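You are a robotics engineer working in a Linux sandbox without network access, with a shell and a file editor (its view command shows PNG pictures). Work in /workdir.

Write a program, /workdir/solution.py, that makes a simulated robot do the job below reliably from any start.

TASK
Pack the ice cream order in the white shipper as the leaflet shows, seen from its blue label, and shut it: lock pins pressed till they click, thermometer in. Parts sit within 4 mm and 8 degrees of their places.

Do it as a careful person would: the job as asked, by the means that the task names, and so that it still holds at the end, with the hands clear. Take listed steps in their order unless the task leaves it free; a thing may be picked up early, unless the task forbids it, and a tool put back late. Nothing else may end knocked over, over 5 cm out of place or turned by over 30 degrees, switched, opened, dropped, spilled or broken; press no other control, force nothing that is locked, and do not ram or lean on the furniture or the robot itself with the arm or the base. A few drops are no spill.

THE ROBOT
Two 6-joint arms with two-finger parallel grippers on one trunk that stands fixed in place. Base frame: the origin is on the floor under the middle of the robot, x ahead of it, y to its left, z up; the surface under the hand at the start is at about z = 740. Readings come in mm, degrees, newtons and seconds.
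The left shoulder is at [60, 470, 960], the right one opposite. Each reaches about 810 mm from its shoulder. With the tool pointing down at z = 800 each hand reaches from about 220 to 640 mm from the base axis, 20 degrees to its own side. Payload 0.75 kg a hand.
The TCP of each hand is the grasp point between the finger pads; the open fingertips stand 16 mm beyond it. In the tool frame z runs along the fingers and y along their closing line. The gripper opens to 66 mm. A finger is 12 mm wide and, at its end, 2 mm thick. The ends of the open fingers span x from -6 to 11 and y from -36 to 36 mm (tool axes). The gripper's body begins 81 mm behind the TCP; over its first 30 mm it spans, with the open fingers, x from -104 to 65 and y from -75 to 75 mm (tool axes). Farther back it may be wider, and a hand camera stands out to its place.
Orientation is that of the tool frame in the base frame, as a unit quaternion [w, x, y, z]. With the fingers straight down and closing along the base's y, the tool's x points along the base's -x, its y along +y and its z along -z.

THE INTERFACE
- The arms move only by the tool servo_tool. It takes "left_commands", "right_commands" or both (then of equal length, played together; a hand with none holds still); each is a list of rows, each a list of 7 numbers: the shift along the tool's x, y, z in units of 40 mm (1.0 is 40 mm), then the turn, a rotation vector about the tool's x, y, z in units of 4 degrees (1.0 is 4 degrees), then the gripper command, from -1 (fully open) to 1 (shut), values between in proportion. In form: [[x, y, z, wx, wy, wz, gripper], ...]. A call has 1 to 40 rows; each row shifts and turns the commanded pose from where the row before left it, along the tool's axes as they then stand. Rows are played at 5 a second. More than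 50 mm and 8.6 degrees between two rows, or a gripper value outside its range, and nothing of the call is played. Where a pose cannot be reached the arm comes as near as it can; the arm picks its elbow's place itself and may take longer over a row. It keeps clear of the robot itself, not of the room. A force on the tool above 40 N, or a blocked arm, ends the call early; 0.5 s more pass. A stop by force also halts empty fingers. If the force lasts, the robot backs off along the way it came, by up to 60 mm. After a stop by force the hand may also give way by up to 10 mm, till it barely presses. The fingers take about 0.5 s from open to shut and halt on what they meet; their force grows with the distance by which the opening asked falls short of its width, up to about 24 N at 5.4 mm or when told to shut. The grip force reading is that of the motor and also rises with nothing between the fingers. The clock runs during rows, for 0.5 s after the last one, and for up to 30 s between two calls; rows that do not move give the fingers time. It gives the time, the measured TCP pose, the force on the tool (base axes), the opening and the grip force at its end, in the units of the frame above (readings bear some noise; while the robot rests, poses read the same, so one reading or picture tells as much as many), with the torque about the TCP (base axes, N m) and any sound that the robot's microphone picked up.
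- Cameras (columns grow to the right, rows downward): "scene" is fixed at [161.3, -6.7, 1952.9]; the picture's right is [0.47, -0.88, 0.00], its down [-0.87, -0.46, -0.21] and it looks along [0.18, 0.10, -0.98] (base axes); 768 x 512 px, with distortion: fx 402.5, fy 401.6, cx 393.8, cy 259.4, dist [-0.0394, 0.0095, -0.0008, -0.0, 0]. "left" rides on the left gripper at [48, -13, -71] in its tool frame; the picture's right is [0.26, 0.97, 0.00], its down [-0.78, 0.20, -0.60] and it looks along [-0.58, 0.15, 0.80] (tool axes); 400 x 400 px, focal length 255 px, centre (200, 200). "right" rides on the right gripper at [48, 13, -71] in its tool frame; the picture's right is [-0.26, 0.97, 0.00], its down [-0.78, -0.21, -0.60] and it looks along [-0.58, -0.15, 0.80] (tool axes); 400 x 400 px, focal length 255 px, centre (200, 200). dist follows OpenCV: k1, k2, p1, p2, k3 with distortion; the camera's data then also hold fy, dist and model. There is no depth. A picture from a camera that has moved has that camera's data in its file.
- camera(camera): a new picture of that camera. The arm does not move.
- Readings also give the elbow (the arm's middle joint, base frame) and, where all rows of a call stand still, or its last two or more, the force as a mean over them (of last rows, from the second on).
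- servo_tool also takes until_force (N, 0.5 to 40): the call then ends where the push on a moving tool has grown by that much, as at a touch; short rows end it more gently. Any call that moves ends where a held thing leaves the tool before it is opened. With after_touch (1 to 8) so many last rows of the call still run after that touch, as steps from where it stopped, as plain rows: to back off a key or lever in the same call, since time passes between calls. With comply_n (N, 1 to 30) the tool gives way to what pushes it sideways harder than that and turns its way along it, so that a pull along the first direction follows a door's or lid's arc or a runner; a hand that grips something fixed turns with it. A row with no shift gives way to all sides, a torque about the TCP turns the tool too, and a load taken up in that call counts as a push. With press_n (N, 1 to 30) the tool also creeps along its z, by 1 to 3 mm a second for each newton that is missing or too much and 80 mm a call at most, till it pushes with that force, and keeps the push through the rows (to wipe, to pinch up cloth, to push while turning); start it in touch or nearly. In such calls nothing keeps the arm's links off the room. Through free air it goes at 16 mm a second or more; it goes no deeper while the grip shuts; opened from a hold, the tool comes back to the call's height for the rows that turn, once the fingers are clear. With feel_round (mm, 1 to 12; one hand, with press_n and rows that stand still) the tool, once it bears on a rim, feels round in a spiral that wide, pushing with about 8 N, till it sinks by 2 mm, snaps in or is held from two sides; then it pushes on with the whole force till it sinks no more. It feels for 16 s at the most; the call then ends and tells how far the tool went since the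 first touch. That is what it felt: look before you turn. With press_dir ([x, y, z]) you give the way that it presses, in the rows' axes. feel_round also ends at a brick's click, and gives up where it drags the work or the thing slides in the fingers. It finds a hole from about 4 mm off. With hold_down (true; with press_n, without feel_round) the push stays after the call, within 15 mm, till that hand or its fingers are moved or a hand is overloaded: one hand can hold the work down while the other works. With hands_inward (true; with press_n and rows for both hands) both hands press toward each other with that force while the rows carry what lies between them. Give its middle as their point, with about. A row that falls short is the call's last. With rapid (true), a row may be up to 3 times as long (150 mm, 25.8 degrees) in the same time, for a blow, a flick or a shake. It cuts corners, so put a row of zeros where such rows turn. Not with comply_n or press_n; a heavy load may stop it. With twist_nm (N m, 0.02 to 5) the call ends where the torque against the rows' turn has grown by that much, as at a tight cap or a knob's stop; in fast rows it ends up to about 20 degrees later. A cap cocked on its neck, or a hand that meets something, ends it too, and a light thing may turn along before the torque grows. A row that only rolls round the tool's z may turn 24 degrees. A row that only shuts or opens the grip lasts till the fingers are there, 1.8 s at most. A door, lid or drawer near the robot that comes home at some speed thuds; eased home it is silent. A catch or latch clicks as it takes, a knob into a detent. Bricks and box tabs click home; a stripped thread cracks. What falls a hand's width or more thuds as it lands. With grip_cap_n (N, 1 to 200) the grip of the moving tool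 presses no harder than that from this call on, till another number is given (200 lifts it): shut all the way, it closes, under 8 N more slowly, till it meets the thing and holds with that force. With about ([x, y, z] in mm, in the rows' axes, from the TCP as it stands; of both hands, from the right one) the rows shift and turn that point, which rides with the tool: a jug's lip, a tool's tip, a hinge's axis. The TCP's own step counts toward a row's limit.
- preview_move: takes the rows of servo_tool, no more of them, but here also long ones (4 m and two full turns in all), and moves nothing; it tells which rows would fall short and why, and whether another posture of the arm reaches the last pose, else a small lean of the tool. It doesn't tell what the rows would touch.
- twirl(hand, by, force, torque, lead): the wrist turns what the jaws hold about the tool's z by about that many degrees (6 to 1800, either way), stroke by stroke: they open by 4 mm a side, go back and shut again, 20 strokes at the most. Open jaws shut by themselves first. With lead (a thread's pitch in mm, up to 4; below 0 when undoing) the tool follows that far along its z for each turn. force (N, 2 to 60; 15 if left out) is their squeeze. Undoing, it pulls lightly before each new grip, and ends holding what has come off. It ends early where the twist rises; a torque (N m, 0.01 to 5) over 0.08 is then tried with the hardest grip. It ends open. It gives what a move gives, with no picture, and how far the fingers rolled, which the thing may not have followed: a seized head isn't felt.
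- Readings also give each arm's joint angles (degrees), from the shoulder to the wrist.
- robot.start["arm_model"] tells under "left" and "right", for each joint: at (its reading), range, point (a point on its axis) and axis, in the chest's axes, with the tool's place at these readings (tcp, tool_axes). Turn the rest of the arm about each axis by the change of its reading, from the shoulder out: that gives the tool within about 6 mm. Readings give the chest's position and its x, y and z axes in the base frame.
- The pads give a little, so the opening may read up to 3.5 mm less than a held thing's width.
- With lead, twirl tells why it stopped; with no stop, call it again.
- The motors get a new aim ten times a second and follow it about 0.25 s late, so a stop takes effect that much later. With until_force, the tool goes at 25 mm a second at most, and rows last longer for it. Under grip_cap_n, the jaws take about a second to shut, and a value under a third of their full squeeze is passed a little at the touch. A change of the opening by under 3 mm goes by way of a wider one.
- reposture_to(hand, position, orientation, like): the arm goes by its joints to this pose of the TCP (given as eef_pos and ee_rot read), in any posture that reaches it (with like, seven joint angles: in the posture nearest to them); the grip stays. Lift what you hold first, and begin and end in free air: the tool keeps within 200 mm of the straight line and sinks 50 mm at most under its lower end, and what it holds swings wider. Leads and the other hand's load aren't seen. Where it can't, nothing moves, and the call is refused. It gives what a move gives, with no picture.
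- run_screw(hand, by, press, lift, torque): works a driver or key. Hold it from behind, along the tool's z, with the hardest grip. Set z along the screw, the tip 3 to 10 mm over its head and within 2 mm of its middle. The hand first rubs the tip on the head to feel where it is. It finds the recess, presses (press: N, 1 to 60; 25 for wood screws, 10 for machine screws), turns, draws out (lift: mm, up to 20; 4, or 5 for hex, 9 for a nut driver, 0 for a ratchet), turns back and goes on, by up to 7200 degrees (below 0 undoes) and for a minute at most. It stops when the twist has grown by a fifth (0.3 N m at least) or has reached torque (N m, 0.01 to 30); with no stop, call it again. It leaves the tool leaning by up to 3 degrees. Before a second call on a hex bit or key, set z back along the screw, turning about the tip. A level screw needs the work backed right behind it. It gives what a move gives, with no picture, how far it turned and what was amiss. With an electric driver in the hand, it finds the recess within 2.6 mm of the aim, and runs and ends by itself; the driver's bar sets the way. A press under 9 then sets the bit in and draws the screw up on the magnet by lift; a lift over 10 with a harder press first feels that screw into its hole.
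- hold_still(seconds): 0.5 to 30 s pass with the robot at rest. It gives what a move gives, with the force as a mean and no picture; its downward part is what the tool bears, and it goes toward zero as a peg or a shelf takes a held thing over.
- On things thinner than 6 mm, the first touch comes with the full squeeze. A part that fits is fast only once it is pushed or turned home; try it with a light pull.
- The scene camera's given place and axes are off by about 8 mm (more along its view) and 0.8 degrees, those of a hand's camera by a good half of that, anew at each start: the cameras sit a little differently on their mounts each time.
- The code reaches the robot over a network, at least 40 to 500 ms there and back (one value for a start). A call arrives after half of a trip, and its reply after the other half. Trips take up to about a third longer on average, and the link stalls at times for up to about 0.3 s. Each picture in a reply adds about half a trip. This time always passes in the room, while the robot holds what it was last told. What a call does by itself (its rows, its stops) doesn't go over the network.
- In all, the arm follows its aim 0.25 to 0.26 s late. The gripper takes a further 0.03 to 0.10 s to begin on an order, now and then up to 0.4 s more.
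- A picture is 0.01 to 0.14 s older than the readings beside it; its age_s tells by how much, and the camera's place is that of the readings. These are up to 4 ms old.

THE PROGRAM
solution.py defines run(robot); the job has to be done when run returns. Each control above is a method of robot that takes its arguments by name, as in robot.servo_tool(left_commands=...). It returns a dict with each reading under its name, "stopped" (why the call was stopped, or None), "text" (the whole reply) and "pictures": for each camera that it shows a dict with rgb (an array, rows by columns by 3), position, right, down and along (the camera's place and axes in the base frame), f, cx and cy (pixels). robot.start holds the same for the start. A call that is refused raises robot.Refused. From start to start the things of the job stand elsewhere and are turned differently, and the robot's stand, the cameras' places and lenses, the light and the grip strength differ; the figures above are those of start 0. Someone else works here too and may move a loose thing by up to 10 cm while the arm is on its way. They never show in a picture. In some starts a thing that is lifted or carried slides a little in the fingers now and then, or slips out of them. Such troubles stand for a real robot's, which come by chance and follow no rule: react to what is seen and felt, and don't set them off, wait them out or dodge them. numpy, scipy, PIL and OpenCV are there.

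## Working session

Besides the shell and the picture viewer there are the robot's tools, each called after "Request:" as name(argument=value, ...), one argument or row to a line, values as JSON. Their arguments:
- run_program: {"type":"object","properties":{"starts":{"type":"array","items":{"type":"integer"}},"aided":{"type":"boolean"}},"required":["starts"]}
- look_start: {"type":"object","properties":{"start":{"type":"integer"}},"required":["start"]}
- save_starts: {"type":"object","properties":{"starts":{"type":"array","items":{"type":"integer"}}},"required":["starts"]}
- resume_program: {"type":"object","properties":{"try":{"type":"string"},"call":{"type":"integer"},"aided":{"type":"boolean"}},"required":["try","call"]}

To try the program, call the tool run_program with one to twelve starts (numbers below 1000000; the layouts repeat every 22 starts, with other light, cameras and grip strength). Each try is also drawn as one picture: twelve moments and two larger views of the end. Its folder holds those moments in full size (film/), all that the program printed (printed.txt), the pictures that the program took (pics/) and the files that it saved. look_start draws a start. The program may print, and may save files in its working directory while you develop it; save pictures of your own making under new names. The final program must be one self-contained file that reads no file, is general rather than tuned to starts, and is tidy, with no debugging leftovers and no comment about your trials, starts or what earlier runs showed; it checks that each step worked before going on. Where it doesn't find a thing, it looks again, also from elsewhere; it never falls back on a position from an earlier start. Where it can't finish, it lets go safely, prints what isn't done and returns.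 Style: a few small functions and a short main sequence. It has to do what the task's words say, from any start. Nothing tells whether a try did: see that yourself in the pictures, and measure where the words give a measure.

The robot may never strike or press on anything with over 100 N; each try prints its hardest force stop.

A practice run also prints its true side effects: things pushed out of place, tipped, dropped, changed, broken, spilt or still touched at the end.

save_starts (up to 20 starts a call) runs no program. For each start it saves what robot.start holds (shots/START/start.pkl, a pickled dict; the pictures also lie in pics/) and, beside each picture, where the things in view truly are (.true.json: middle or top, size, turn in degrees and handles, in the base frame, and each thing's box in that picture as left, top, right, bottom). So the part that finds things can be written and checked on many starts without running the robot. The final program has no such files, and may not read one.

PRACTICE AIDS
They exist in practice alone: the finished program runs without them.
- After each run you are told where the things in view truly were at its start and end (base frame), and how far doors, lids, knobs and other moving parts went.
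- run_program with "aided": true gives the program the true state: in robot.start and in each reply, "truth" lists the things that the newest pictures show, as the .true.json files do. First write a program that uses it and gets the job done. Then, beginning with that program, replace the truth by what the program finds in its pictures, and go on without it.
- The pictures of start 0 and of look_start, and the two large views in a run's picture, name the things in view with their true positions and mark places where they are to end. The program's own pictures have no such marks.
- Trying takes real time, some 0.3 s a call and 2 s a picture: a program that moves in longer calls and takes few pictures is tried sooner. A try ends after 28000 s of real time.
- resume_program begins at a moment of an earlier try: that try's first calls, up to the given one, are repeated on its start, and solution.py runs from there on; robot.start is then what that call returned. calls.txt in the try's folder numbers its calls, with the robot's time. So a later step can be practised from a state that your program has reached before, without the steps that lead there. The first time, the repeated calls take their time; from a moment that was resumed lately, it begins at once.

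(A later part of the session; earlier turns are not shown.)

```bash
cd /workdir && cat src/a_* src/b_* src/c_*
```

```text
"""Packs the ice cream order into the shipper and shuts it.

One Kalman filter holds the errors of both arms and all cameras and the pose of every thing.
It is fed by fitting the things' known edges to the pictures. Each part is fetched, measured
in the hand, set into its seat and checked there. Lengths are in mm and angles in degrees.
"""
import contextlib
import itertools
from dataclasses import dataclass, field

import cv2
import numpy as np
from numpy.linalg import inv, norm
from scipy.spatial import cKDTree
from scipy.spatial.transform import Rotation

# ---------------------------------------------------------------- geometry

X, Y, Z = range(3)
BOTH = (1, -1)
TABLE = 740.0
RANDOM = np.random.default_rng(0)


class Trouble(Exception):
    """A step did not work out."""


def at(x=0.0, y=0.0, z=0.0):
    """The pose, or poses, of a shift."""
    shift = np.stack(np.broadcast_arrays(x, y, z), -1)
    pose = np.zeros(shift.shape[:-1] + (4, 4)) + np.eye(4)
    pose[..., :3, 3] = shift
    return pose


def about(axis, angle):
    """The pose, or poses, of a turn about a coordinate axis."""
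    angle, i, j = np.radians(angle), (axis + 1) % 3, (axis + 2) % 3
    pose = np.zeros(np.shape(angle) + (4, 4)) + np.eye(4)
    pose[..., i, i] = pose[..., j, j] = np.cos(angle)
    pose[..., j, i], pose[..., i, j] = np.sin(angle), -np.sin(angle)
    return pose


def to_pose(step):
    """The pose of a shift and a rotation vector."""
    pose = at(*step[:3])
    pose[:3, :3] = cv2.Rodrigues(np.radians(step[3:]))[0]
    return pose


def to_step(pose):
    turn = Rotation.from_matrix(pose[..., :3, :3]).as_rotvec(degrees=True)
    return np.concatenate([pose[..., :3, 3], turn], -1)


def carry(pose, points):
    """Points given in a frame, or in each of many frames, as seen from outside it."""
    moved = np.asarray(points, float) @ np.swapaxes(pose[..., :3, :3], -1, -2)
    return moved + (pose[..., None, :3, 3] if np.ndim(points) > 1 else pose[..., :3, 3])


def unit(vectors):
    return vectors / np.maximum(norm(vectors, axis=-1, keepdims=True), 1e-9)


def between(start, end, stride, swing=4.0):
    """Poses along the straight way after start, up to and with end."""
    step = to_step(inv(start) @ end)
    count = int(max(norm(step[:3]) / stride, norm(step[3:]) / swing)) + 1
    return np.array([start @ to_pose(step * (k + 1) / count) for k in range(count)])


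def grid(*axes):
    """All combinations of the values, one in each row."""
    return np.stack(np.meshgrid(*axes, indexing="ij"), -1).reshape(-1, len(axes)).astype(float)


# ---------------------------------------------------------------- the arms' kinematics

SHOULDER = np.array([60.0, 470.0, 960.0])
ELBOW, FOREARM, HAND = np.array([59.55, 0.0, 300.0]), 300.0, 199.7
JOINT_AXES = (Z, Y, Y, Z, Y, Z)
JOINT_LOW = np.array([-170, -90, 25, -150, 10, -172])
JOINT_HIGH = np.array([170, 68, 165, 150, 123, 172])


def link_frames(side, joints):
    """The frame after each joint; the last is the tool's. side is 1 on the left, else -1."""
    q = np.moveaxis(np.asarray(joints, float), -1, 0)
    steps = (at(*SHOULDER * [1, side, 1]) @ about(Z, -side * q[0]), about(Y, q[1]),
             at(*ELBOW) @ about(Y, q[2]), about(Z, -side * q[3]),
             at(z=FOREARM) @ about(Y, q[4]), about(Z, -side * q[5]) @ at(z=HAND))
    return list(itertools.accumulate(steps, np.matmul))


def tool_pose(side, joints):
    return link_frames(side, joints)[-1]


def solve_joints(side, poses):
    """Joint angles for tool poses, elbow up; NaN where a pose is too far."""
    wrist = carry(poses, [0, 0, -HAND]) - SHOULDER * [1, side, 1]
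    x, y, z = np.moveaxis(wrist, -1, 0)
    span, upper = norm(wrist, axis=-1), norm(ELBOW)
    with np.errstate(invalid="ignore"):
        rise = np.arccos((upper ** 2 + span ** 2 - FOREARM ** 2) / (2 * upper * span))
        bend = np.arccos((span ** 2 - upper ** 2 - FOREARM ** 2) / (2 * upper * FOREARM))
    crank = np.arctan2(ELBOW[X], ELBOW[Z])
    waist, shoulder, elbow = np.degrees(
        [np.arctan2(y, x), np.arctan2(np.hypot(x, y), z) - rise - crank, bend + crank])
    rest = about(Y, -shoulder - elbow) @ about(Z, -waist) @ poses
    roll, pitch, spin = np.degrees([np.arctan2(rest[..., Y, Z], rest[..., X, Z]),
                                    np.arccos(np.clip(rest[..., Z, Z], -1, 1)),
                                    np.arctan2(rest[..., Z, Y], -rest[..., Z, X])])
    return np.stack([-side * waist, shoulder, elbow, -side * roll, pitch, -side * spin], -1)


# ---------------------------------------------------------------- shapes

class Solid:
    """A convex body between two rings of corners, the lower one first."""

    def __init__(self, low, high, colour=None):
        low, high = np.array(low, float), np.array(high, float)
        self.corners, self.colour = np.vstack([low, high]), colour
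        ring = range(len(low))
        self.faces = [np.array([low[i - 1], low[i], high[i], high[i - 1]]) for i in ring]
        self.faces += [low, high]
        anchors = np.array([face[0] for face in self.faces])
        normals = unit(np.array([np.cross(f[1] - f[0], f[2] - f[1]) for f in self.faces]))
        normals *= np.sign(((anchors - self.corners.mean(0)) * normals).sum(1))[:, None]
        self.planes = np.c_[normals, -(normals * anchors).sum(1)]
        self.edges = [(low[i - 1], low[i], normals[i], normals[-2]) for i in ring]
        self.edges += [(high[i - 1], high[i], normals[i], normals[-1]) for i in ring]
        self.edges += [(low[i], high[i], normals[i], normals[(i + 1) % len(low)]) for i in ring]

    def skin(self, count):
        """Random points of the surface with their normals, and the area each stands for."""
        parts = np.array([(face[0], a - face[0], b - face[0], plane[:3])
                          for face, plane in zip(self.faces, self.planes)
                          for a, b in zip(face[1:], face[2:])])
        areas = norm(np.cross(parts[:, 1], parts[:, 2]), axis=1) / 2
        parts = parts[RANDOM.choice(len(parts), count, p=areas / areas.sum())]
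        a, b = np.sort(RANDOM.random((2, count, 1)), 0)
        return parts[:, 0] + a * parts[:, 1] + (b - a) * parts[:, 2], parts[:, 3], areas.sum() / count


def block(x0, x1, y0, y1, z0, z1, colour=None, bevel=0.0):
    (x0, x1), (y0, y1) = sorted((x0, x1)), sorted((y0, y1))
    return Solid(*([(x0 + b, y0 + b, z), (x1 - b, y0 + b, z), (x1 - b, y1 - b, z), (x0 + b, y1 - b, z)]
                   for z, b in ((z0, 0), (z1, bevel))), colour)


def circle(x, y, z, radius, count=24):
    return carry(at(x, y, z) @ about(Z, np.arange(count) * 360 / count), [radius * 1.005, 0, 0])


def drum(z0, z1, r0, r1, colour=None, x=0, y=0):
    return Solid(circle(x, y, z0, r0), circle(x, y, z1, r1), colour)


def lines(*points, facing=(0, 0, 1)):
    """Edges drawn on a surface."""
    return [(a, b, facing, facing) for a, b in zip(points, points[1:])]


def hole(x, y, z, radius):
    ring = circle(x, y, z, radius)
    return lines(*ring, ring[0])


class Shape:
    """Convex solids and drawn edges, with points spread along the edges and over the skin."""

    def __init__(self, solids, marks=(), outlined=True, rounding=0.0):
        self.solids, self.rounding = solids, rounding
        self.planes = np.vstack([solid.planes for solid in solids]).astype(np.float32)
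        self.firsts = np.cumsum([0] + [len(solid.planes) for solid in solids[:-1]])
        self.corners = np.vstack([solid.corners for solid in solids])
        self.low, self.high = self.corners.min(0), self.corners.max(0)
        self.middle = (self.low + self.high) / 2
        self.bulk = max((solid.corners for solid in solids), key=lambda corners: np.ptp(corners, 0).prod()).mean(0)
        self.radius = norm(self.corners - self.middle, axis=1).max()
        self._spread_edges([edge for solid in solids for edge in solid.edges if outlined], list(marks))
        self.points -= rounding * self.sharp[:, None] * self.sides.sum(1) * (1 - self.sides.prod(1).sum(1))[:, None]
        self._spread_skin()

    def _spread_edges(self, edges, marks):
        drawn = np.arange(len(edges) + len(marks)) >= len(edges)
        edges = np.array(edges + marks, float)
        lengths = norm(edges[:, 1] - edges[:, 0], axis=1)
        counts = np.ceil(lengths / np.clip(self.radius / 40, 1.5, 3)).astype(int)
        along = np.concatenate([(np.arange(n) + 0.5) / n for n in counts])[:, None]
        start, end, one, other = np.moveaxis(np.repeat(edges, counts, 0), 1, 0)
        points, drawn = start + (end - start) * along, np.repeat(drawn, counts)
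        left, right, ahead = (self.distance(points + 0.05 * way) < 0
                              for way in (one - other, other - one, one + other))
        sharp = drawn | ((one * other).sum(1) < 0.8)
        real = drawn | ~ahead & ((left == right) | ~sharp)
        self.points, self.tangents = points[real], unit(end - start)[real]
        self.sides, self.sharp = np.stack([one, other], 1)[real], sharp[real]
        self.lengths = np.repeat(lengths / counts, counts)[real]
        self.ranks = np.arange(real.sum()) * 0.618034 % 1

    def _spread_skin(self):
        parts = [(point, normal, solid.colour or "", area) for solid in self.solids
                 for points, normals, area in [solid.skin(400)]
                 for point, normal, free in zip(points, normals, self.distance(points + normals / 10))
                 if free > 0]
        points, normals, colours, areas = map(np.array, zip(*parts))
        order = np.argsort(RANDOM.exponential(size=len(areas)) / areas)
        chosen = np.concatenate([order[colours[order] == colour][:160] for colour in np.unique(colours)])
        self.skin, self.skin_normals, self.skin_colours = points[chosen], normals[chosen], colours[chosen]

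    def distance(self, points):
        """How far points lie outside, at the least; below zero inside."""
        beyond = points @ self.planes[:, :3].T + self.planes[:, 3]
        return np.maximum.reduceat(beyond, self.firsts, -1).min(-1)

    def hides(self, eye, points, margin):
        """Which points the shape, grown by the margin, hides from the eye."""
        hidden = np.zeros(len(points), bool)
        rays, centre = points - eye, self.middle - eye
        near = centre @ centre - (unit(rays) @ centre) ** 2 < (self.radius + 3) ** 2
        if near.any():
            slope = rays[near].astype(np.float32) @ self.planes[:, :3].T + np.float32(1e-6)
            cut = (margin - self.planes @ np.r_[eye, 1]).astype(np.float32) / slope
            enter = np.maximum.reduceat(np.where(slope < 0, cut, 0), self.firsts, 1)
            leave = np.minimum.reduceat(np.where(slope > 0, cut, 1), self.firsts, 1)
            hidden[near] = (enter < leave).any(1)
        return hidden


def shipper_shape():
    solids = [block(-150, 150, -117, 117, 0, 18, "white"), block(-80, 80, -117.1, -117, 28, 68)]
    marks = []
    for s in BOTH:
        solids += [block(132 * s, 150 * s, -117, 117, 18, 85, "white"),
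                   block(-132, 132, 99 * s, 117 * s, 18, 85, "white"),
                   block(99 * s, 111 * s, -78, 78, 18, 46, "white"),
                   block(-99, 99, 66 * s, 78 * s, 18, 46, "white"),
                   block(150 * s, 188 * s, -20, 20, 68, 85, "blue")]
        marks += hole(169 * s, 0, 85, 4.25)
        for t in BOTH:
            solids += [block(77 * s, 132 * s, 78 * t, 99 * t, 18, 92, "white"),
                       block(77 * s, 132 * s, 78 * t, 99 * t, 92, 97, "white", bevel=3.3)]
            marks += lines((99 * s, 2.6 * t, 20), (99 * s, 2.6 * t, 43), facing=(-s, 0, 0))
            for x in (30.4 * t, 35.6 * t):
                marks += lines((x, 66 * s, 20), (x, 66 * s, 43), facing=(0, -s, 0))
    return Shape(solids, marks)


LABEL = Shape([block(-80, 80, -118.5, -118, 28, 68, "blue")])


def lid_shape():
    solids = [block(-150, 150, -117, 117, 0, 36, "white"), block(-45, 45, -22, 22, 36, 56, "blue")]
    solids += [block(150 * s, 188 * s, -20, 20, 0, 12, "blue") for s in BOTH]
    return Shape(solids, hole(0, 0, 56, 3.5) + hole(169, 0, 12, 5.6) + hole(-169, 0, 12, 5.6))


def tray_solids(x0, x1, y0, y1, wall=3.5):
    return [block(x0, x1, y0, y1, 0, 8, "dark"),
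            block(x0, x0 + wall, y0, y1, 8, 16), block(x1 - wall, x1, y0, y1, 8, 16),
            block(x0 + wall, x1 - wall, y0, y0 + wall, 8, 16),
            block(x0 + wall, x1 - wall, y1 - wall, y1, 8, 16)]


RACK_SLOTS = [at(-20, 22, 8), at(-98, -20, 8), at(58, -20, 8)]
PIN_SOCKETS = [(105.2, 20.1, 36), (152.3, -21.9, 36)]
DIAL_SOCKET = (-151.8, 25.2, 54)
TRAY_SLOTS = [at(85, y, 8) for y in (75, 25, -25, -75)]


def rack_shape():
    solids, marks = tray_solids(-180, 180, -47.5, 47.5), []
    for slot, half in zip(RACK_SLOTS, (60, 50, 50)):
        x, y = slot[:2, 3]
        solids += [block(x - half, x + half, y + 2.8 * s, y + 6.5 * s, 8, 17.4) for s in BOTH]
    for (x, y, top), radius, bore in zip(PIN_SOCKETS + [DIAL_SOCKET], (9, 9, 8.1), (4.25, 4.25, 3.3)):
        solids.append(drum(8, top, radius, radius, x=x, y=y))
        marks += hole(x, y, top, bore)
    return Shape(solids, marks)


def tray_shape():
    return Shape(tray_solids(-170, 170, -115, 115) + [
        block(37, 134, slot[Y, 3] + 9.6 * s, slot[Y, 3] + 13.5 * s, 8, 21) for slot in TRAY_SLOTS for s in BOTH])


def divider_shape(half, slots, slotted):
    """A card with slots that run through the given range of heights."""
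    cuts = [-half] + [x + 2.6 * s for x in slots for s in (-1, 1)] + [half]
    whole = (20, 40) if slotted[0] == 0 else (0, 20)
    return Shape([block(-half, half, -2, 2, *whole, "card")]
                 + [block(a, b, -2, 2, *slotted, "card") for a, b in zip(cuts[::2], cuts[1::2])])


FINGERTIP = np.array([3.65, 0.0, 15.9])


def finger_ring(s, back, width):
    """A finger's cross-section, so far back from its tip, in the tool's frame."""
    far, near = -1.31 - 0.359 * back, 8.62 + 0.204 * back
    inner, outer = s * (width / 2 - 0.05 + 0.1 * back), s * (width / 2 + 1.53 + 0.435 * back)
    return [(x, y, FINGERTIP[Z] - back) for x, y in ((far, inner), (near, inner), (near, outer), (far, outer))]


def fingers_shape(width):
    """Both fingers with the edges that their own camera sees."""
    solids, marks = [], []
    for s in BOTH:
        tip = finger_ring(s, 0, width)
        solids.append(Solid(finger_ring(s, 55, width), tip, "dark"))
        marks += lines(finger_ring(s, 55, width)[0], tip[0], tip[1], facing=(1, 0, 0))
        marks += lines(tip[2], finger_ring(s, 40, width)[2], facing=(1, 0, 0))
    return Shape(solids, marks, outlined=False)


def finger_points(width):
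    rings = np.array([finger_ring(s, back, width) for s in BOTH for back in (0, 3, 7, 12, 18, 26, 36, 48, 64, 85)])
    return np.vstack([*rings, rings[:, :2].mean(1), rings[:, 2:].mean(1)])


def joined(parts):
    """One shape made of several, each given with its pose."""
    return Shape([Solid(*np.split(carry(pose, solid.corners), 2), solid.colour)
                  for shape, pose in parts for solid in shape.solids])


FINGERS = {s: Shape([Solid(finger_ring(s, 80, 0), finger_ring(s, 0, 0))]) for s in BOTH}
PALM = Shape([block(-104, 65, -75, 75, -135, -81)])
PALM_POINTS = np.vstack([grid(np.linspace(-104, 65, 8), np.linspace(-75, 75, 7), [-81]), grid([52], [-15, 15], [-69])])
LINKS = {1: Shape([block(-35, 85, -50, 50, 0, 335)]), 2: Shape([block(-35, 35, -45, 45, -30, 330)]),
         4: Shape([block(-35, 35, -40, 40, -30, 70)])}


# ---------------------------------------------------------------- kinds of things

@dataclass
class Grasp:
    """The tool's pose in a thing's frame, the width held, and a cost."""
    pose: np.ndarray
    width: float
    cost: float = 0.0

    @property
    def opening(self):
        return min(self.width + 15, OPEN)


def grasps(spot, beyond, width, leans, yaws=(0,), cost=lambda lean: 0.0):
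    """Grasps from above whose fingertips reach a little beyond a spot, at several leans."""
    return [Grasp(at(*spot) @ about(Z, yaw) @ about(Y, 180 - lean) @ at(*[0, 0, beyond] - FINGERTIP), width, cost(lean))
            for lean in leans for yaw in yaws]


@dataclass(eq=False)
class Kind:
    """A kind of thing.

    spins are the turns that leave it the same, stances the ways it may be found on a surface, rests the ways
    it may be left there, and sockets its places in the rack. trust tells how exact its edges are.
    """
    shape: Shape
    spins: tuple = (0,)
    grasps: list = field(default_factory=list)
    stances: tuple = (np.eye(4),)
    rests: tuple = (np.eye(4),)
    sockets: tuple = ()
    weight: float = 0.0
    trust: float = 0.7


OPEN = 66.0
ROUND = tuple(range(0, 360, 15))
LEANS = (-50, -40, -30, -20, -10, 0, 10, 20, 30, 40, 45, 50)


def cup_kind(colour):
    return Kind(Shape([drum(0, 42, 22.1, 26.1, colour), drum(42, 52.1, 27.1, 27.1, colour)], rounding=0.15), ROUND,
                grasps((0, 0, 46), 7, 54, LEANS), (np.eye(4), at(-26, 0, 22) @ about(Y, 83.3)), weight=0.7)


def divider_kind(shape, hold, sockets):
    return Kind(shape, (0, 180), grasps((hold, 0, 30), 8, 4, LEANS[3:10]), rests=(), sockets=sockets)


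def peg_kind(solids, sockets, standing):
    """A stem under a head. It is best held so aslant that the hand's camera sees the stem."""
    (radius, _, neck), top = solids[-1].corners[0], solids[-1].corners[-1, Z]
    rests = at(-(neck + top) / 2, 0, radius) @ about(Y, 90), at(z=top) @ about(Y, 180)
    choices = grasps((0, 0, (neck + top) / 2), 5, 2 * radius, (-140, -135, -130, -90, -45, *LEANS, 90, 130, 135, 140, 180),
                     cost=lambda lean: np.clip((radius + 8 - lean) / 10, 0, 3) * (lean > -90))
    return Kind(Shape(solids, rounding=0.18), ROUND, choices, (np.eye(4),) * standing + rests, rests,
                tuple(at(*socket) @ at(z=-neck) for socket in sockets))


SHIPPER = Kind(shipper_shape(), grasps=[
    grasp for s in BOTH for grasp in grasps((0, 108 * s, 72), 10, 18, LEANS[4:9], yaws=(0, 180))
    + grasps((141 * s, 48, 72), 10, 18, LEANS[4:9], yaws=(90, 270))
    + grasps((141 * s, -48, 72), 10, 18, LEANS[4:9], yaws=(90, 270))])
LID = Kind(lid_shape(), (0, 180), grasps((0, 0, 47), 6, 44, LEANS[3:9]), weight=1.2)
RACK = Kind(rack_shape(), trust=0.25)
TRAY = Kind(tray_shape(), trust=0.12)
LONG = divider_kind(divider_shape(104, (-33, 33), (20, 40)), 0, RACK_SLOTS[:1])
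SHORT = divider_kind(divider_shape(71, (0,), (0, 20)), -26, RACK_SLOTS[1:])
CUPS = {"strawberry": cup_kind("pink"), "chocolate": cup_kind("brown"), "pistachio": cup_kind("green")}
BRICK = Kind(Shape([block(-74.6, 74.6, -8.6, 8.6, 0.4, 81.6, "ice")]), (0, 180),
             [grasp for x in (0, -15, -30, -45) for grasp in grasps((x, 0, 74), 6, 18, LEANS[3:], cost=lambda _: x * x / 250)],
             weight=2.1)
PIN = peg_kind([drum(0, 4, 2.2, 3.67), drum(4, 27, 3.67, 3.67, "red"), drum(27, 47, 9.88, 9.88, "red")], PIN_SOCKETS, True)
THERMOMETER = peg_kind([drum(0, 44.5, 2.5, 2.5), drum(44.5, 58.3, 18.92, 18.92)], [DIAL_SOCKET], False)
```

```bash
cd /workdir && cat src/d_* src/e_*
```

```text
# ---------------------------------------------------------------- what is believed

class Belief:
    """The mean and covariance of everything uncertain."""

    def __init__(self):
        self.mean, self.cov = np.zeros(0), np.zeros((0, 0))

    def add(self, sigmas):
        slot = slice(len(self.mean), len(self.mean) + len(sigmas))
        self.mean, self.cov = np.pad(self.mean, (0, len(sigmas))), np.pad(self.cov, (0, len(sigmas)))
        self.reset(slot, sigmas)
        return slot

    def reset(self, slot, sigmas):
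        self.mean[slot] = self.cov[slot] = self.cov[:, slot] = 0
        self.widen(slot, sigmas)

    def widen(self, slot, sigmas, axes=np.eye(6)):
        self.cov[slot, slot] += axes @ np.diag(np.square(sigmas) + 1e-6) @ axes.T

    def root(self, used):
        """A matrix that turns unit noise into likely changes, as far as they touch the used entries."""
        return np.linalg.solve(np.linalg.cholesky(self.cov[np.ix_(used, used)]), self.cov[used]).T


def turning(pose, axis):
    """The twist, about the base's origin, of a degree's turn about an axis of the pose."""
    (x, y, z), (a, b, c) = pose[:3, 3], np.radians(pose[:3, axis])
    return np.array([y * c - z * b, z * a - x * c, x * b - y * a, a, b, c])


class Body:
    """A frame with an uncertain pose that rides on its parent, if it has one."""

    def __init__(self, belief, parent=None, local=np.eye(4), sigmas=(0,) * 6):
        self.belief, self.parent, self.base = belief, parent, local
        self.slot = belief.add(sigmas)

    @property
    def local(self):
        return self.base @ to_pose(self.belief.mean[self.slot])

    @property
    def pose(self):
        return self.parent.pose @ self.local if self.parent else self.local

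    def twists(self):
        """How each entry of the belief moves this body."""
        twists = self.parent.twists() if self.parent else np.zeros((6, len(self.belief.mean)))
        pose, own = self.pose, twists[:, self.slot]
        own[:3, :3], own[:, 3:] = pose[:3, :3], np.transpose([turning(pose, axis) for axis in (X, Y, Z)])
        return twists

    def put(self, pose, parent=None):
        """Forgets what was known and believes this pose in the base frame."""
        self.parent, self.base = parent, inv(parent.pose) @ pose if parent else pose
        self.belief.reset(self.slot, np.zeros(6))

    def doubt(self, sigmas, frame):
        """Grows less sure of the pose, along and about the axes of the frame."""
        frame, axes = inv(self.pose) @ frame, np.zeros((6, 6))
        axes[:3, :3] = axes[3:, 3:] = frame[:3, :3]
        axes[:3, 3:] = np.transpose([turning(frame, axis)[:3] for axis in (X, Y, Z)])
        self.belief.widen(self.slot, sigmas, axes)


class Thing(Body):
    """A body that can be seen."""

    def __init__(self, belief, name, kind):
        super().__init__(belief)
        self.name, self.kind, self.shape = name, kind, kind.shape
        self.found, self.misses, self.clicked, self.home = False, 0, False, None

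    @property
    def middle(self):
        return carry(self.pose, self.shape.middle)

    def loosen(self, shift, turn, tip=0.0):
        """Allows that the thing has slid and turned on its support, and has tipped."""
        self.doubt([shift, shift, tip / 2, tip, tip, turn], at(*self.middle))


# ---------------------------------------------------------------- seeing

COLOURS = {  # hue, leeway of hue, least and most saturation, least and most brightness
    "white": (0, 999, -1, 0.28, 0.42, 2), "dark": (0, 999, -1, 0.3, -1, 0.55),
    "blue": (218, 14, 0.35, 2, 0.1, 2), "ice": (200, 12, 0.3, 2, 0.2, 2),
    "card": (30, 9, 0.45, 2, 0.1, 2), "pink": (340, 17, 0.18, 0.68, 0.25, 2),
    "brown": (16, 9, 0.35, 2, 0.08, 0.75), "green": (100, 30, 0.25, 2, 0.1, 2),
    "red": (0, 9, 0.55, 2, 0.2, 2)}
WAYS = 8  # directions of edges that are told apart
MATCH = 0.55  # the share of its edges that shows a thing to be there
FEW = 8  # fewer points than this tell nothing


def within(values, low, high, soft):
    return np.clip(np.minimum(values - low, high - values) / soft + 0.5, 0, 1)


class View:
    """A picture freed of distortion, with maps of its edges and colours and of what the arms cover."""

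    def __init__(self, picture, camera, screens):
        f = picture["f"]
        self.lens = np.array([[f, 0, picture["cx"] - 0.5], [0, picture.get("fy", f), picture["cy"] - 0.5], [0, 0, 1]])
        rgb = np.ascontiguousarray(picture["rgb"], np.float32)
        if "dist" in picture:
            rgb = cv2.undistort(rgb, self.lens, np.array(picture["dist"], float))
        self.image, self.size = cv2.GaussianBlur(rgb, (0, 0), 0.6), np.array(rgb.shape[1::-1])
        self.camera, self.pose, self.shares, self._cues = camera, camera.pose, {}, {}
        covered = np.pad(np.zeros(self.size[::-1] - 2, np.uint8), 1, constant_values=1)
        for shape, pose in screens:
            self.paint(covered, shape, pose)
        self.clear = cv2.dilate(covered, np.ones((7, 7), np.uint8)) == 0

    def shows(self, thing, least=MATCH):
        """Whether the thing was found where it was believed to be, or None if it is not in view."""
        share = self.shares.get(thing)
        return None if share is None else bool(share >= least)

    def project(self, points):
        seen = carry(inv(self.pose), points) @ self.lens.T
        return seen[..., :2] / np.maximum(seen[..., 2:], 1e-3)

    def paint(self, canvas, shape, pose):
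        """Fills the shape's silhouette."""
        for solid in shape.solids:
            corners = carry(inv(self.pose) @ pose, solid.corners)
            front, back = corners[corners[:, Z] >= 3], corners[corners[:, Z] < 3]
            cuts = [a + (b - a) * (a[Z] - 3) / (a[Z] - b[Z]) for a in front for b in back]
            if len(front):
                spots = self.project(carry(self.pose, np.vstack([front, *cuts])))
                cv2.fillConvexPoly(canvas, cv2.convexHull(spots.round().astype(np.int32)), 1)

    def pixels(self, spots):
        u, v = np.moveaxis(np.clip(spots + 0.5, 0, self.size - 1).astype(np.int32), -1, 0)
        return v, u

    def cues(self, reach):
        """Maps that tell whether an edge of each direction, or each colour, is within reach."""
        if reach not in self._cues:
            if reach < 0:
                self._cues[reach] = np.array([*self._edge_maps(), *self._colour_maps()]) * self.clear
            else:
                disc = cv2.getStructuringElement(cv2.MORPH_ELLIPSE, (2 * reach + 1,) * 2)
                self._cues[reach] = np.array([cv2.GaussianBlur(cv2.dilate(layer, disc), (0, 0), reach / 2 + 0.6)
                                              for layer in self.cues(-1)]) * self.clear
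                self._cues[reach][:WAYS] -= self._cues[reach][:WAYS].mean(0) * 0.4
        return self._cues[reach]

    def discount(self, parts):
        """Takes out of the cues what the known shapes explain."""
        self._cues = {}
        cues, explained = self.cues(-1), np.zeros((WAYS, *self.clear.shape), np.uint8)
        for shape, pose in parts:
            marks, inside = Marks(self, shape, pose, [], 3000), np.zeros_like(explained[0])
            spots = self.pixels(self.project(carry(pose, marks.points[:marks.count])))
            for turn in (-1, 0, 1):
                explained[((marks.layers[:marks.count] + turn) % WAYS, *spots)] = 1
            self.paint(inside, shape, pose)
            inside = self.clear & (inside > 0)
            if inside.any():
                cues[WAYS:, inside] *= 1 - np.median(cues[WAYS:, inside], 1, keepdims=True)
        cues[:WAYS] *= [1 - 0.7 * cv2.dilate(layer, np.ones((5, 5), np.uint8)) for layer in explained]

    def _edge_maps(self):
        gx, gy = (cv2.Sobel(self.image, -1, *way) / 8 for way in ((1, 0), (0, 1)))
        xx, xy, yy = (np.einsum("ijk,ijk->ij", a, b) for a, b in ((gx, gx), (gx, gy), (gy, gy)))
        for angle in np.arange(WAYS) * np.pi / WAYS:
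            c, s = float(np.cos(angle)), float(np.sin(angle))
            share = (c * c * xx + 2 * c * s * xy + s * s * yy) / (xx + yy + 12)
            yield share * share * share

    def _colour_maps(self):
        hue, saturation, value = cv2.split(cv2.cvtColor(self.image / 255, cv2.COLOR_RGB2HSV))
        for middle, leeway, s0, s1, v0, v1 in COLOURS.values():
            off = abs(hue - middle)
            yield (within(np.minimum(off, 360 - off), -99, leeway, 5)
                   * within(saturation, s0, s1, 0.1) * within(value, v0, v1, 0.1))

    def rate(self, spots, marks, reach):
        """How well the marks would suit the picture at these spots, or at each set of spots."""
        return self.cues(reach)[(marks.layers, *self.pixels(spots))] @ marks.weights

    def nearest_edges(self, spots, normals, reach):
        """The way along each normal to the likeliest edge, and how distinct that is."""
        steps = np.arange(-reach - 1.5, reach + 1.6, 0.5)
        probes = spots[:, None] + normals[:, None] * steps[:, None]
        aside = normals[:, None, ::-1] * [1.5, -1.5]
        profile = sum(cv2.remap(self.image, (probes + k * aside).astype(np.float32), None, cv2.INTER_LINEAR,
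                                borderMode=cv2.BORDER_REPLICATE) for k in (-1, 0, 1)) / 3
        rise = norm(profile[:, 2:] - profile[:, :-2], axis=2)
        before, here, after, steps = rise[:, :-2], rise[:, 1:-1], rise[:, 2:], steps[2:-2]
        merit = ((here > before) & (here >= after) & (here > 3.5)) * np.sqrt(np.minimum(here, 40))
        best = np.arange(len(spots)), (merit * np.exp(-np.square(steps / reach))).argmax(1)
        before, here, after = before[best], here[best], after[best]
        fine = np.clip(0.25 * (before - after) / np.minimum(before - 2 * here + after, -1e-6), -0.5, 0.5)
        return steps[best[1]] + fine, (merit[best] > 0) * np.minimum(here / 20, 1)


class Marks:
    """Points of a shape that a view should show: first points on edges, then coloured ones."""

    def __init__(self, view, shape, pose, screens=None, most=400):
        eye = carry(inv(pose), view.pose[:3, 3])
        facing = ((eye - shape.points)[:, None] * shape.sides).sum(2) > 0
        edge = np.flatnonzero(np.where(shape.sharp, facing.any(1), facing[:, 0] != facing[:, 1]))
        points = carry(pose, shape.points[edge])
        along = view.project(points + shape.tangents[edge] @ pose[:3, :3].T) - view.project(points)
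        need = shape.ranks[edge] / np.minimum(norm(along, axis=1) * shape.lengths[edge] / 3 + 1e-9, 1)
        keep = np.argsort(need)[:(need < 1).sum()]
        keep = keep[self._shown(view, shape, pose, shape.points[edge[keep]], screens)]
        spots, normals, keep = view.project(points[keep]), unit(along[keep])[:, ::-1] * [1, -1], keep[:most]
        self.count, self.normals = len(keep), normals[:most]
        one, other = cKDTree(spots).query_pairs(4.5, output_type="ndarray").T
        rivals = ((abs((normals[one] * normals[other]).sum(1)) > 0.9)
                  & (abs((normals[one] * (spots[one] - spots[other])).sum(1)) > 1))
        self.crowded = np.isin(np.arange(self.count), np.r_[one[rivals], other[rivals]])
        skin = np.flatnonzero((((eye - shape.skin) * shape.skin_normals).sum(1) > 0) & (shape.skin_colours != ""))
        skin = skin[self._shown(view, shape, pose, shape.skin[skin], screens)]
        patches = [skin[shape.skin_colours[skin] == colour][:20] for colour in COLOURS]
        sizes = np.array([len(patch) for patch in patches])
        ways = np.round(np.arctan2(*self.normals.T[::-1]) / np.pi * WAYS).astype(int) % WAYS
        self.points = np.vstack([shape.points[edge[keep]], shape.skin[np.concatenate(patches)]])
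        self.layers = np.r_[ways, np.repeat(WAYS + np.arange(len(COLOURS)), sizes)]
        rarity = np.bincount(ways, minlength=WAYS)[ways] ** -0.5
        self.weights = np.r_[rarity / rarity.sum(), 1 / (np.repeat(sizes, sizes) * (sizes > 0).sum())]

    def tint(self, view, pose):
        """The share of the points meant to be neither white nor dark that show their colour; 1 if they are few."""
        vivid = self.layers >= WAYS + 2
        shares = view.cues(-1)[(self.layers[vivid], *view.pixels(view.project(carry(pose, self.points[vivid]))))]
        return shares.mean() if len(shares) >= FEW else 1.0

    @staticmethod
    def _shown(view, shape, pose, points, screens):
        shown = np.ones(len(points), bool)
        if screens is not None:
            shown = view.clear[view.pixels(view.project(carry(pose, points)))]
        for screen, place, margin in [(shape, pose, -0.15 - shape.rounding)] + [(*other, 0.4) for other in screens or ()]:
            if shown.any():
                back = inv(place)
                shown[shown] = ~screen.hides(carry(back, view.pose[:3, 3]), carry(back @ pose, points[shown]), margin)
        return shown


def pixel_slopes(view, points):
    """How the points' pixels move with each entry of a twist."""
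    seen = carry(inv(view.pose), points)
    slopes = (np.eye(2, 3) - (seen[:, :2] / seen[:, 2:])[..., None] * [0, 0, 1]) @ view.pose[:3, :3].T
    slopes *= view.lens[0, 0] / seen[:, Z, None, None]
    return np.concatenate([slopes, np.cross(points[:, None], slopes)], 2)


def likeliest_change(view, marks, spots, slopes):
    """Searches, from coarse to fine, the change (in sigmas) that lays the marks on the picture."""
    _, sizes, ways = np.linalg.svd(slopes.reshape(2 * len(spots), -1), full_matrices=False)
    sizes /= np.sqrt(len(spots))
    if sizes[0] < 0.6:
        return np.zeros(slopes.shape[-1])
    ways, sizes = ways[sizes > 0.2], sizes[sizes > 0.2]
    moves = (slopes @ ways.T).reshape(-1, len(sizes)).T
    reaches = [reach for reach in (5, 2) if sizes[0] > reach] + [0, 0]
    count = int(np.clip(4 * np.prod(np.maximum(1, 5 * sizes / (reaches[0] + 2))), 300, 20000))
    tries = RANDOM.normal(0, 1.3, (count, len(sizes)))
    for reach in reaches:
        scores = view.rate(spots + (tries @ moves).reshape(len(tries), -1, 2), marks, reach)
        best = tries[np.argsort(0.004 * np.square(tries).sum(1) - scores)[:30]]
        jitter = RANDOM.normal(0, np.minimum(0.7, (reach + 1) / 2 / sizes), (20 + 10 * reach, *best.shape))
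        tries = np.vstack([best, *(best + jitter)])
    return best[0] @ ways


def fit(view, thing, screens, least):
    """Lays the thing's edges on the picture and, if they and its colour match well enough, learns from that.

    Gives the share of the edges that match, or None if too little of the thing is in view to tell.
    """
    belief, prior = thing.belief, thing.belief.mean

    def assume(mean):
        belief.mean = mean
        view.pose = view.camera.pose
        return thing.pose

    marks = Marks(view, thing.shape, assume(prior), screens, 120)
    if marks.count < FEW:
        return None
    twists = thing.twists() - view.camera.twists()
    root = belief.root(np.flatnonzero(abs(twists).sum(0) > 1e-6))
    twists = twists @ root
    points = carry(thing.pose, marks.points)
    change = likeliest_change(view, marks, view.project(points), pixel_slopes(view, points) @ twists)
    marks = Marks(view, thing.shape, assume(prior + root @ change), screens)
    share = 0.0
    for reach in (3, 2, 1.5, 1.5) * (marks.count >= FEW):
        points = carry(assume(prior + root @ change), marks.points[:marks.count])
        leeway = 0.7 + 0.3 * view.lens[0, 0] / np.median(norm(points - view.pose[:3, 3], axis=1))
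        offsets, distinct = view.nearest_edges(view.project(points), marks.normals, reach * leeway)
        slopes = np.einsum("ij,ijk->ik", marks.normals, pixel_slopes(view, points)) @ twists
        wanted, trust = offsets + slopes @ change, thing.kind.trust * np.where(marks.crowded, 0.15, 1) / leeway ** 2
        for _ in range(4):
            weights = trust * distinct / (1 + np.square((wanted - slopes @ change) * 3 / reach / leeway))
            sureness = np.eye(len(change)) + slopes.T * weights @ slopes
            change = np.linalg.solve(sureness, slopes.T @ (weights * wanted))
        share = np.mean((abs(wanted - slopes @ change) < leeway) & (distinct > 0)) / (1 - 0.35 * np.mean(distinct == 0))
    share *= min(marks.tint(view, thing.pose) / 0.25, 1)
    if share >= least:
        belief.cov += root @ (inv(sureness) - np.eye(len(change))) @ root.T
        prior = prior + root @ change
    assume(prior)
    return share if share >= least or marks.count >= 2 * FEW else None


def rate_poses(views, shape, poses, reach):
    """How well a shape suits the pictures at each of many similar poses."""
    total, seen = np.zeros(len(poses)), np.zeros(len(poses))
    typical = poses[len(poses) // 2]
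    for view in views:
        if view.clear[view.pixels(view.project(carry(poses, shape.middle)))].any():
            marks = Marks(view, shape, typical, most=50 if reach else 120)
            spots = view.project(carry(poses, marks.points))
            total += view.rate(spots, marks, reach) / marks.weights.sum()
            seen += view.clear[view.pixels(spots[:, ::4])].mean(1)
    return total / (seen + 0.5)


def hunt(views, shape, groups):
    """The best few poses, best first, as (rating, pose), refined from groups of similar poses."""
    def best_of(poses, reach):
        ratings = rate_poses(views, shape, poses, reach)
        return ratings.max(), poses[ratings.argmax()]

    def nearby(pose, stride):
        x, y, yaw = RANDOM.normal(0, stride, (3, 300))
        middle = at(*carry(pose, shape.middle))
        return at(x, y) @ middle @ about(Z, yaw * 50 / shape.radius) @ inv(middle) @ pose

    finds = [best_of(poses, 5) for poses in groups if len(poses)]
    for reach, stride, count in ((2, 3 + shape.radius / 25, 40), (0, 3, 12), (0, 1, 6)):
        finds.sort(key=lambda find: -find[0])
        finds = [best_of(nearby(pose, stride), reach) for _, pose in finds[:count]]
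    return sorted(finds, key=lambda find: -find[0])
```

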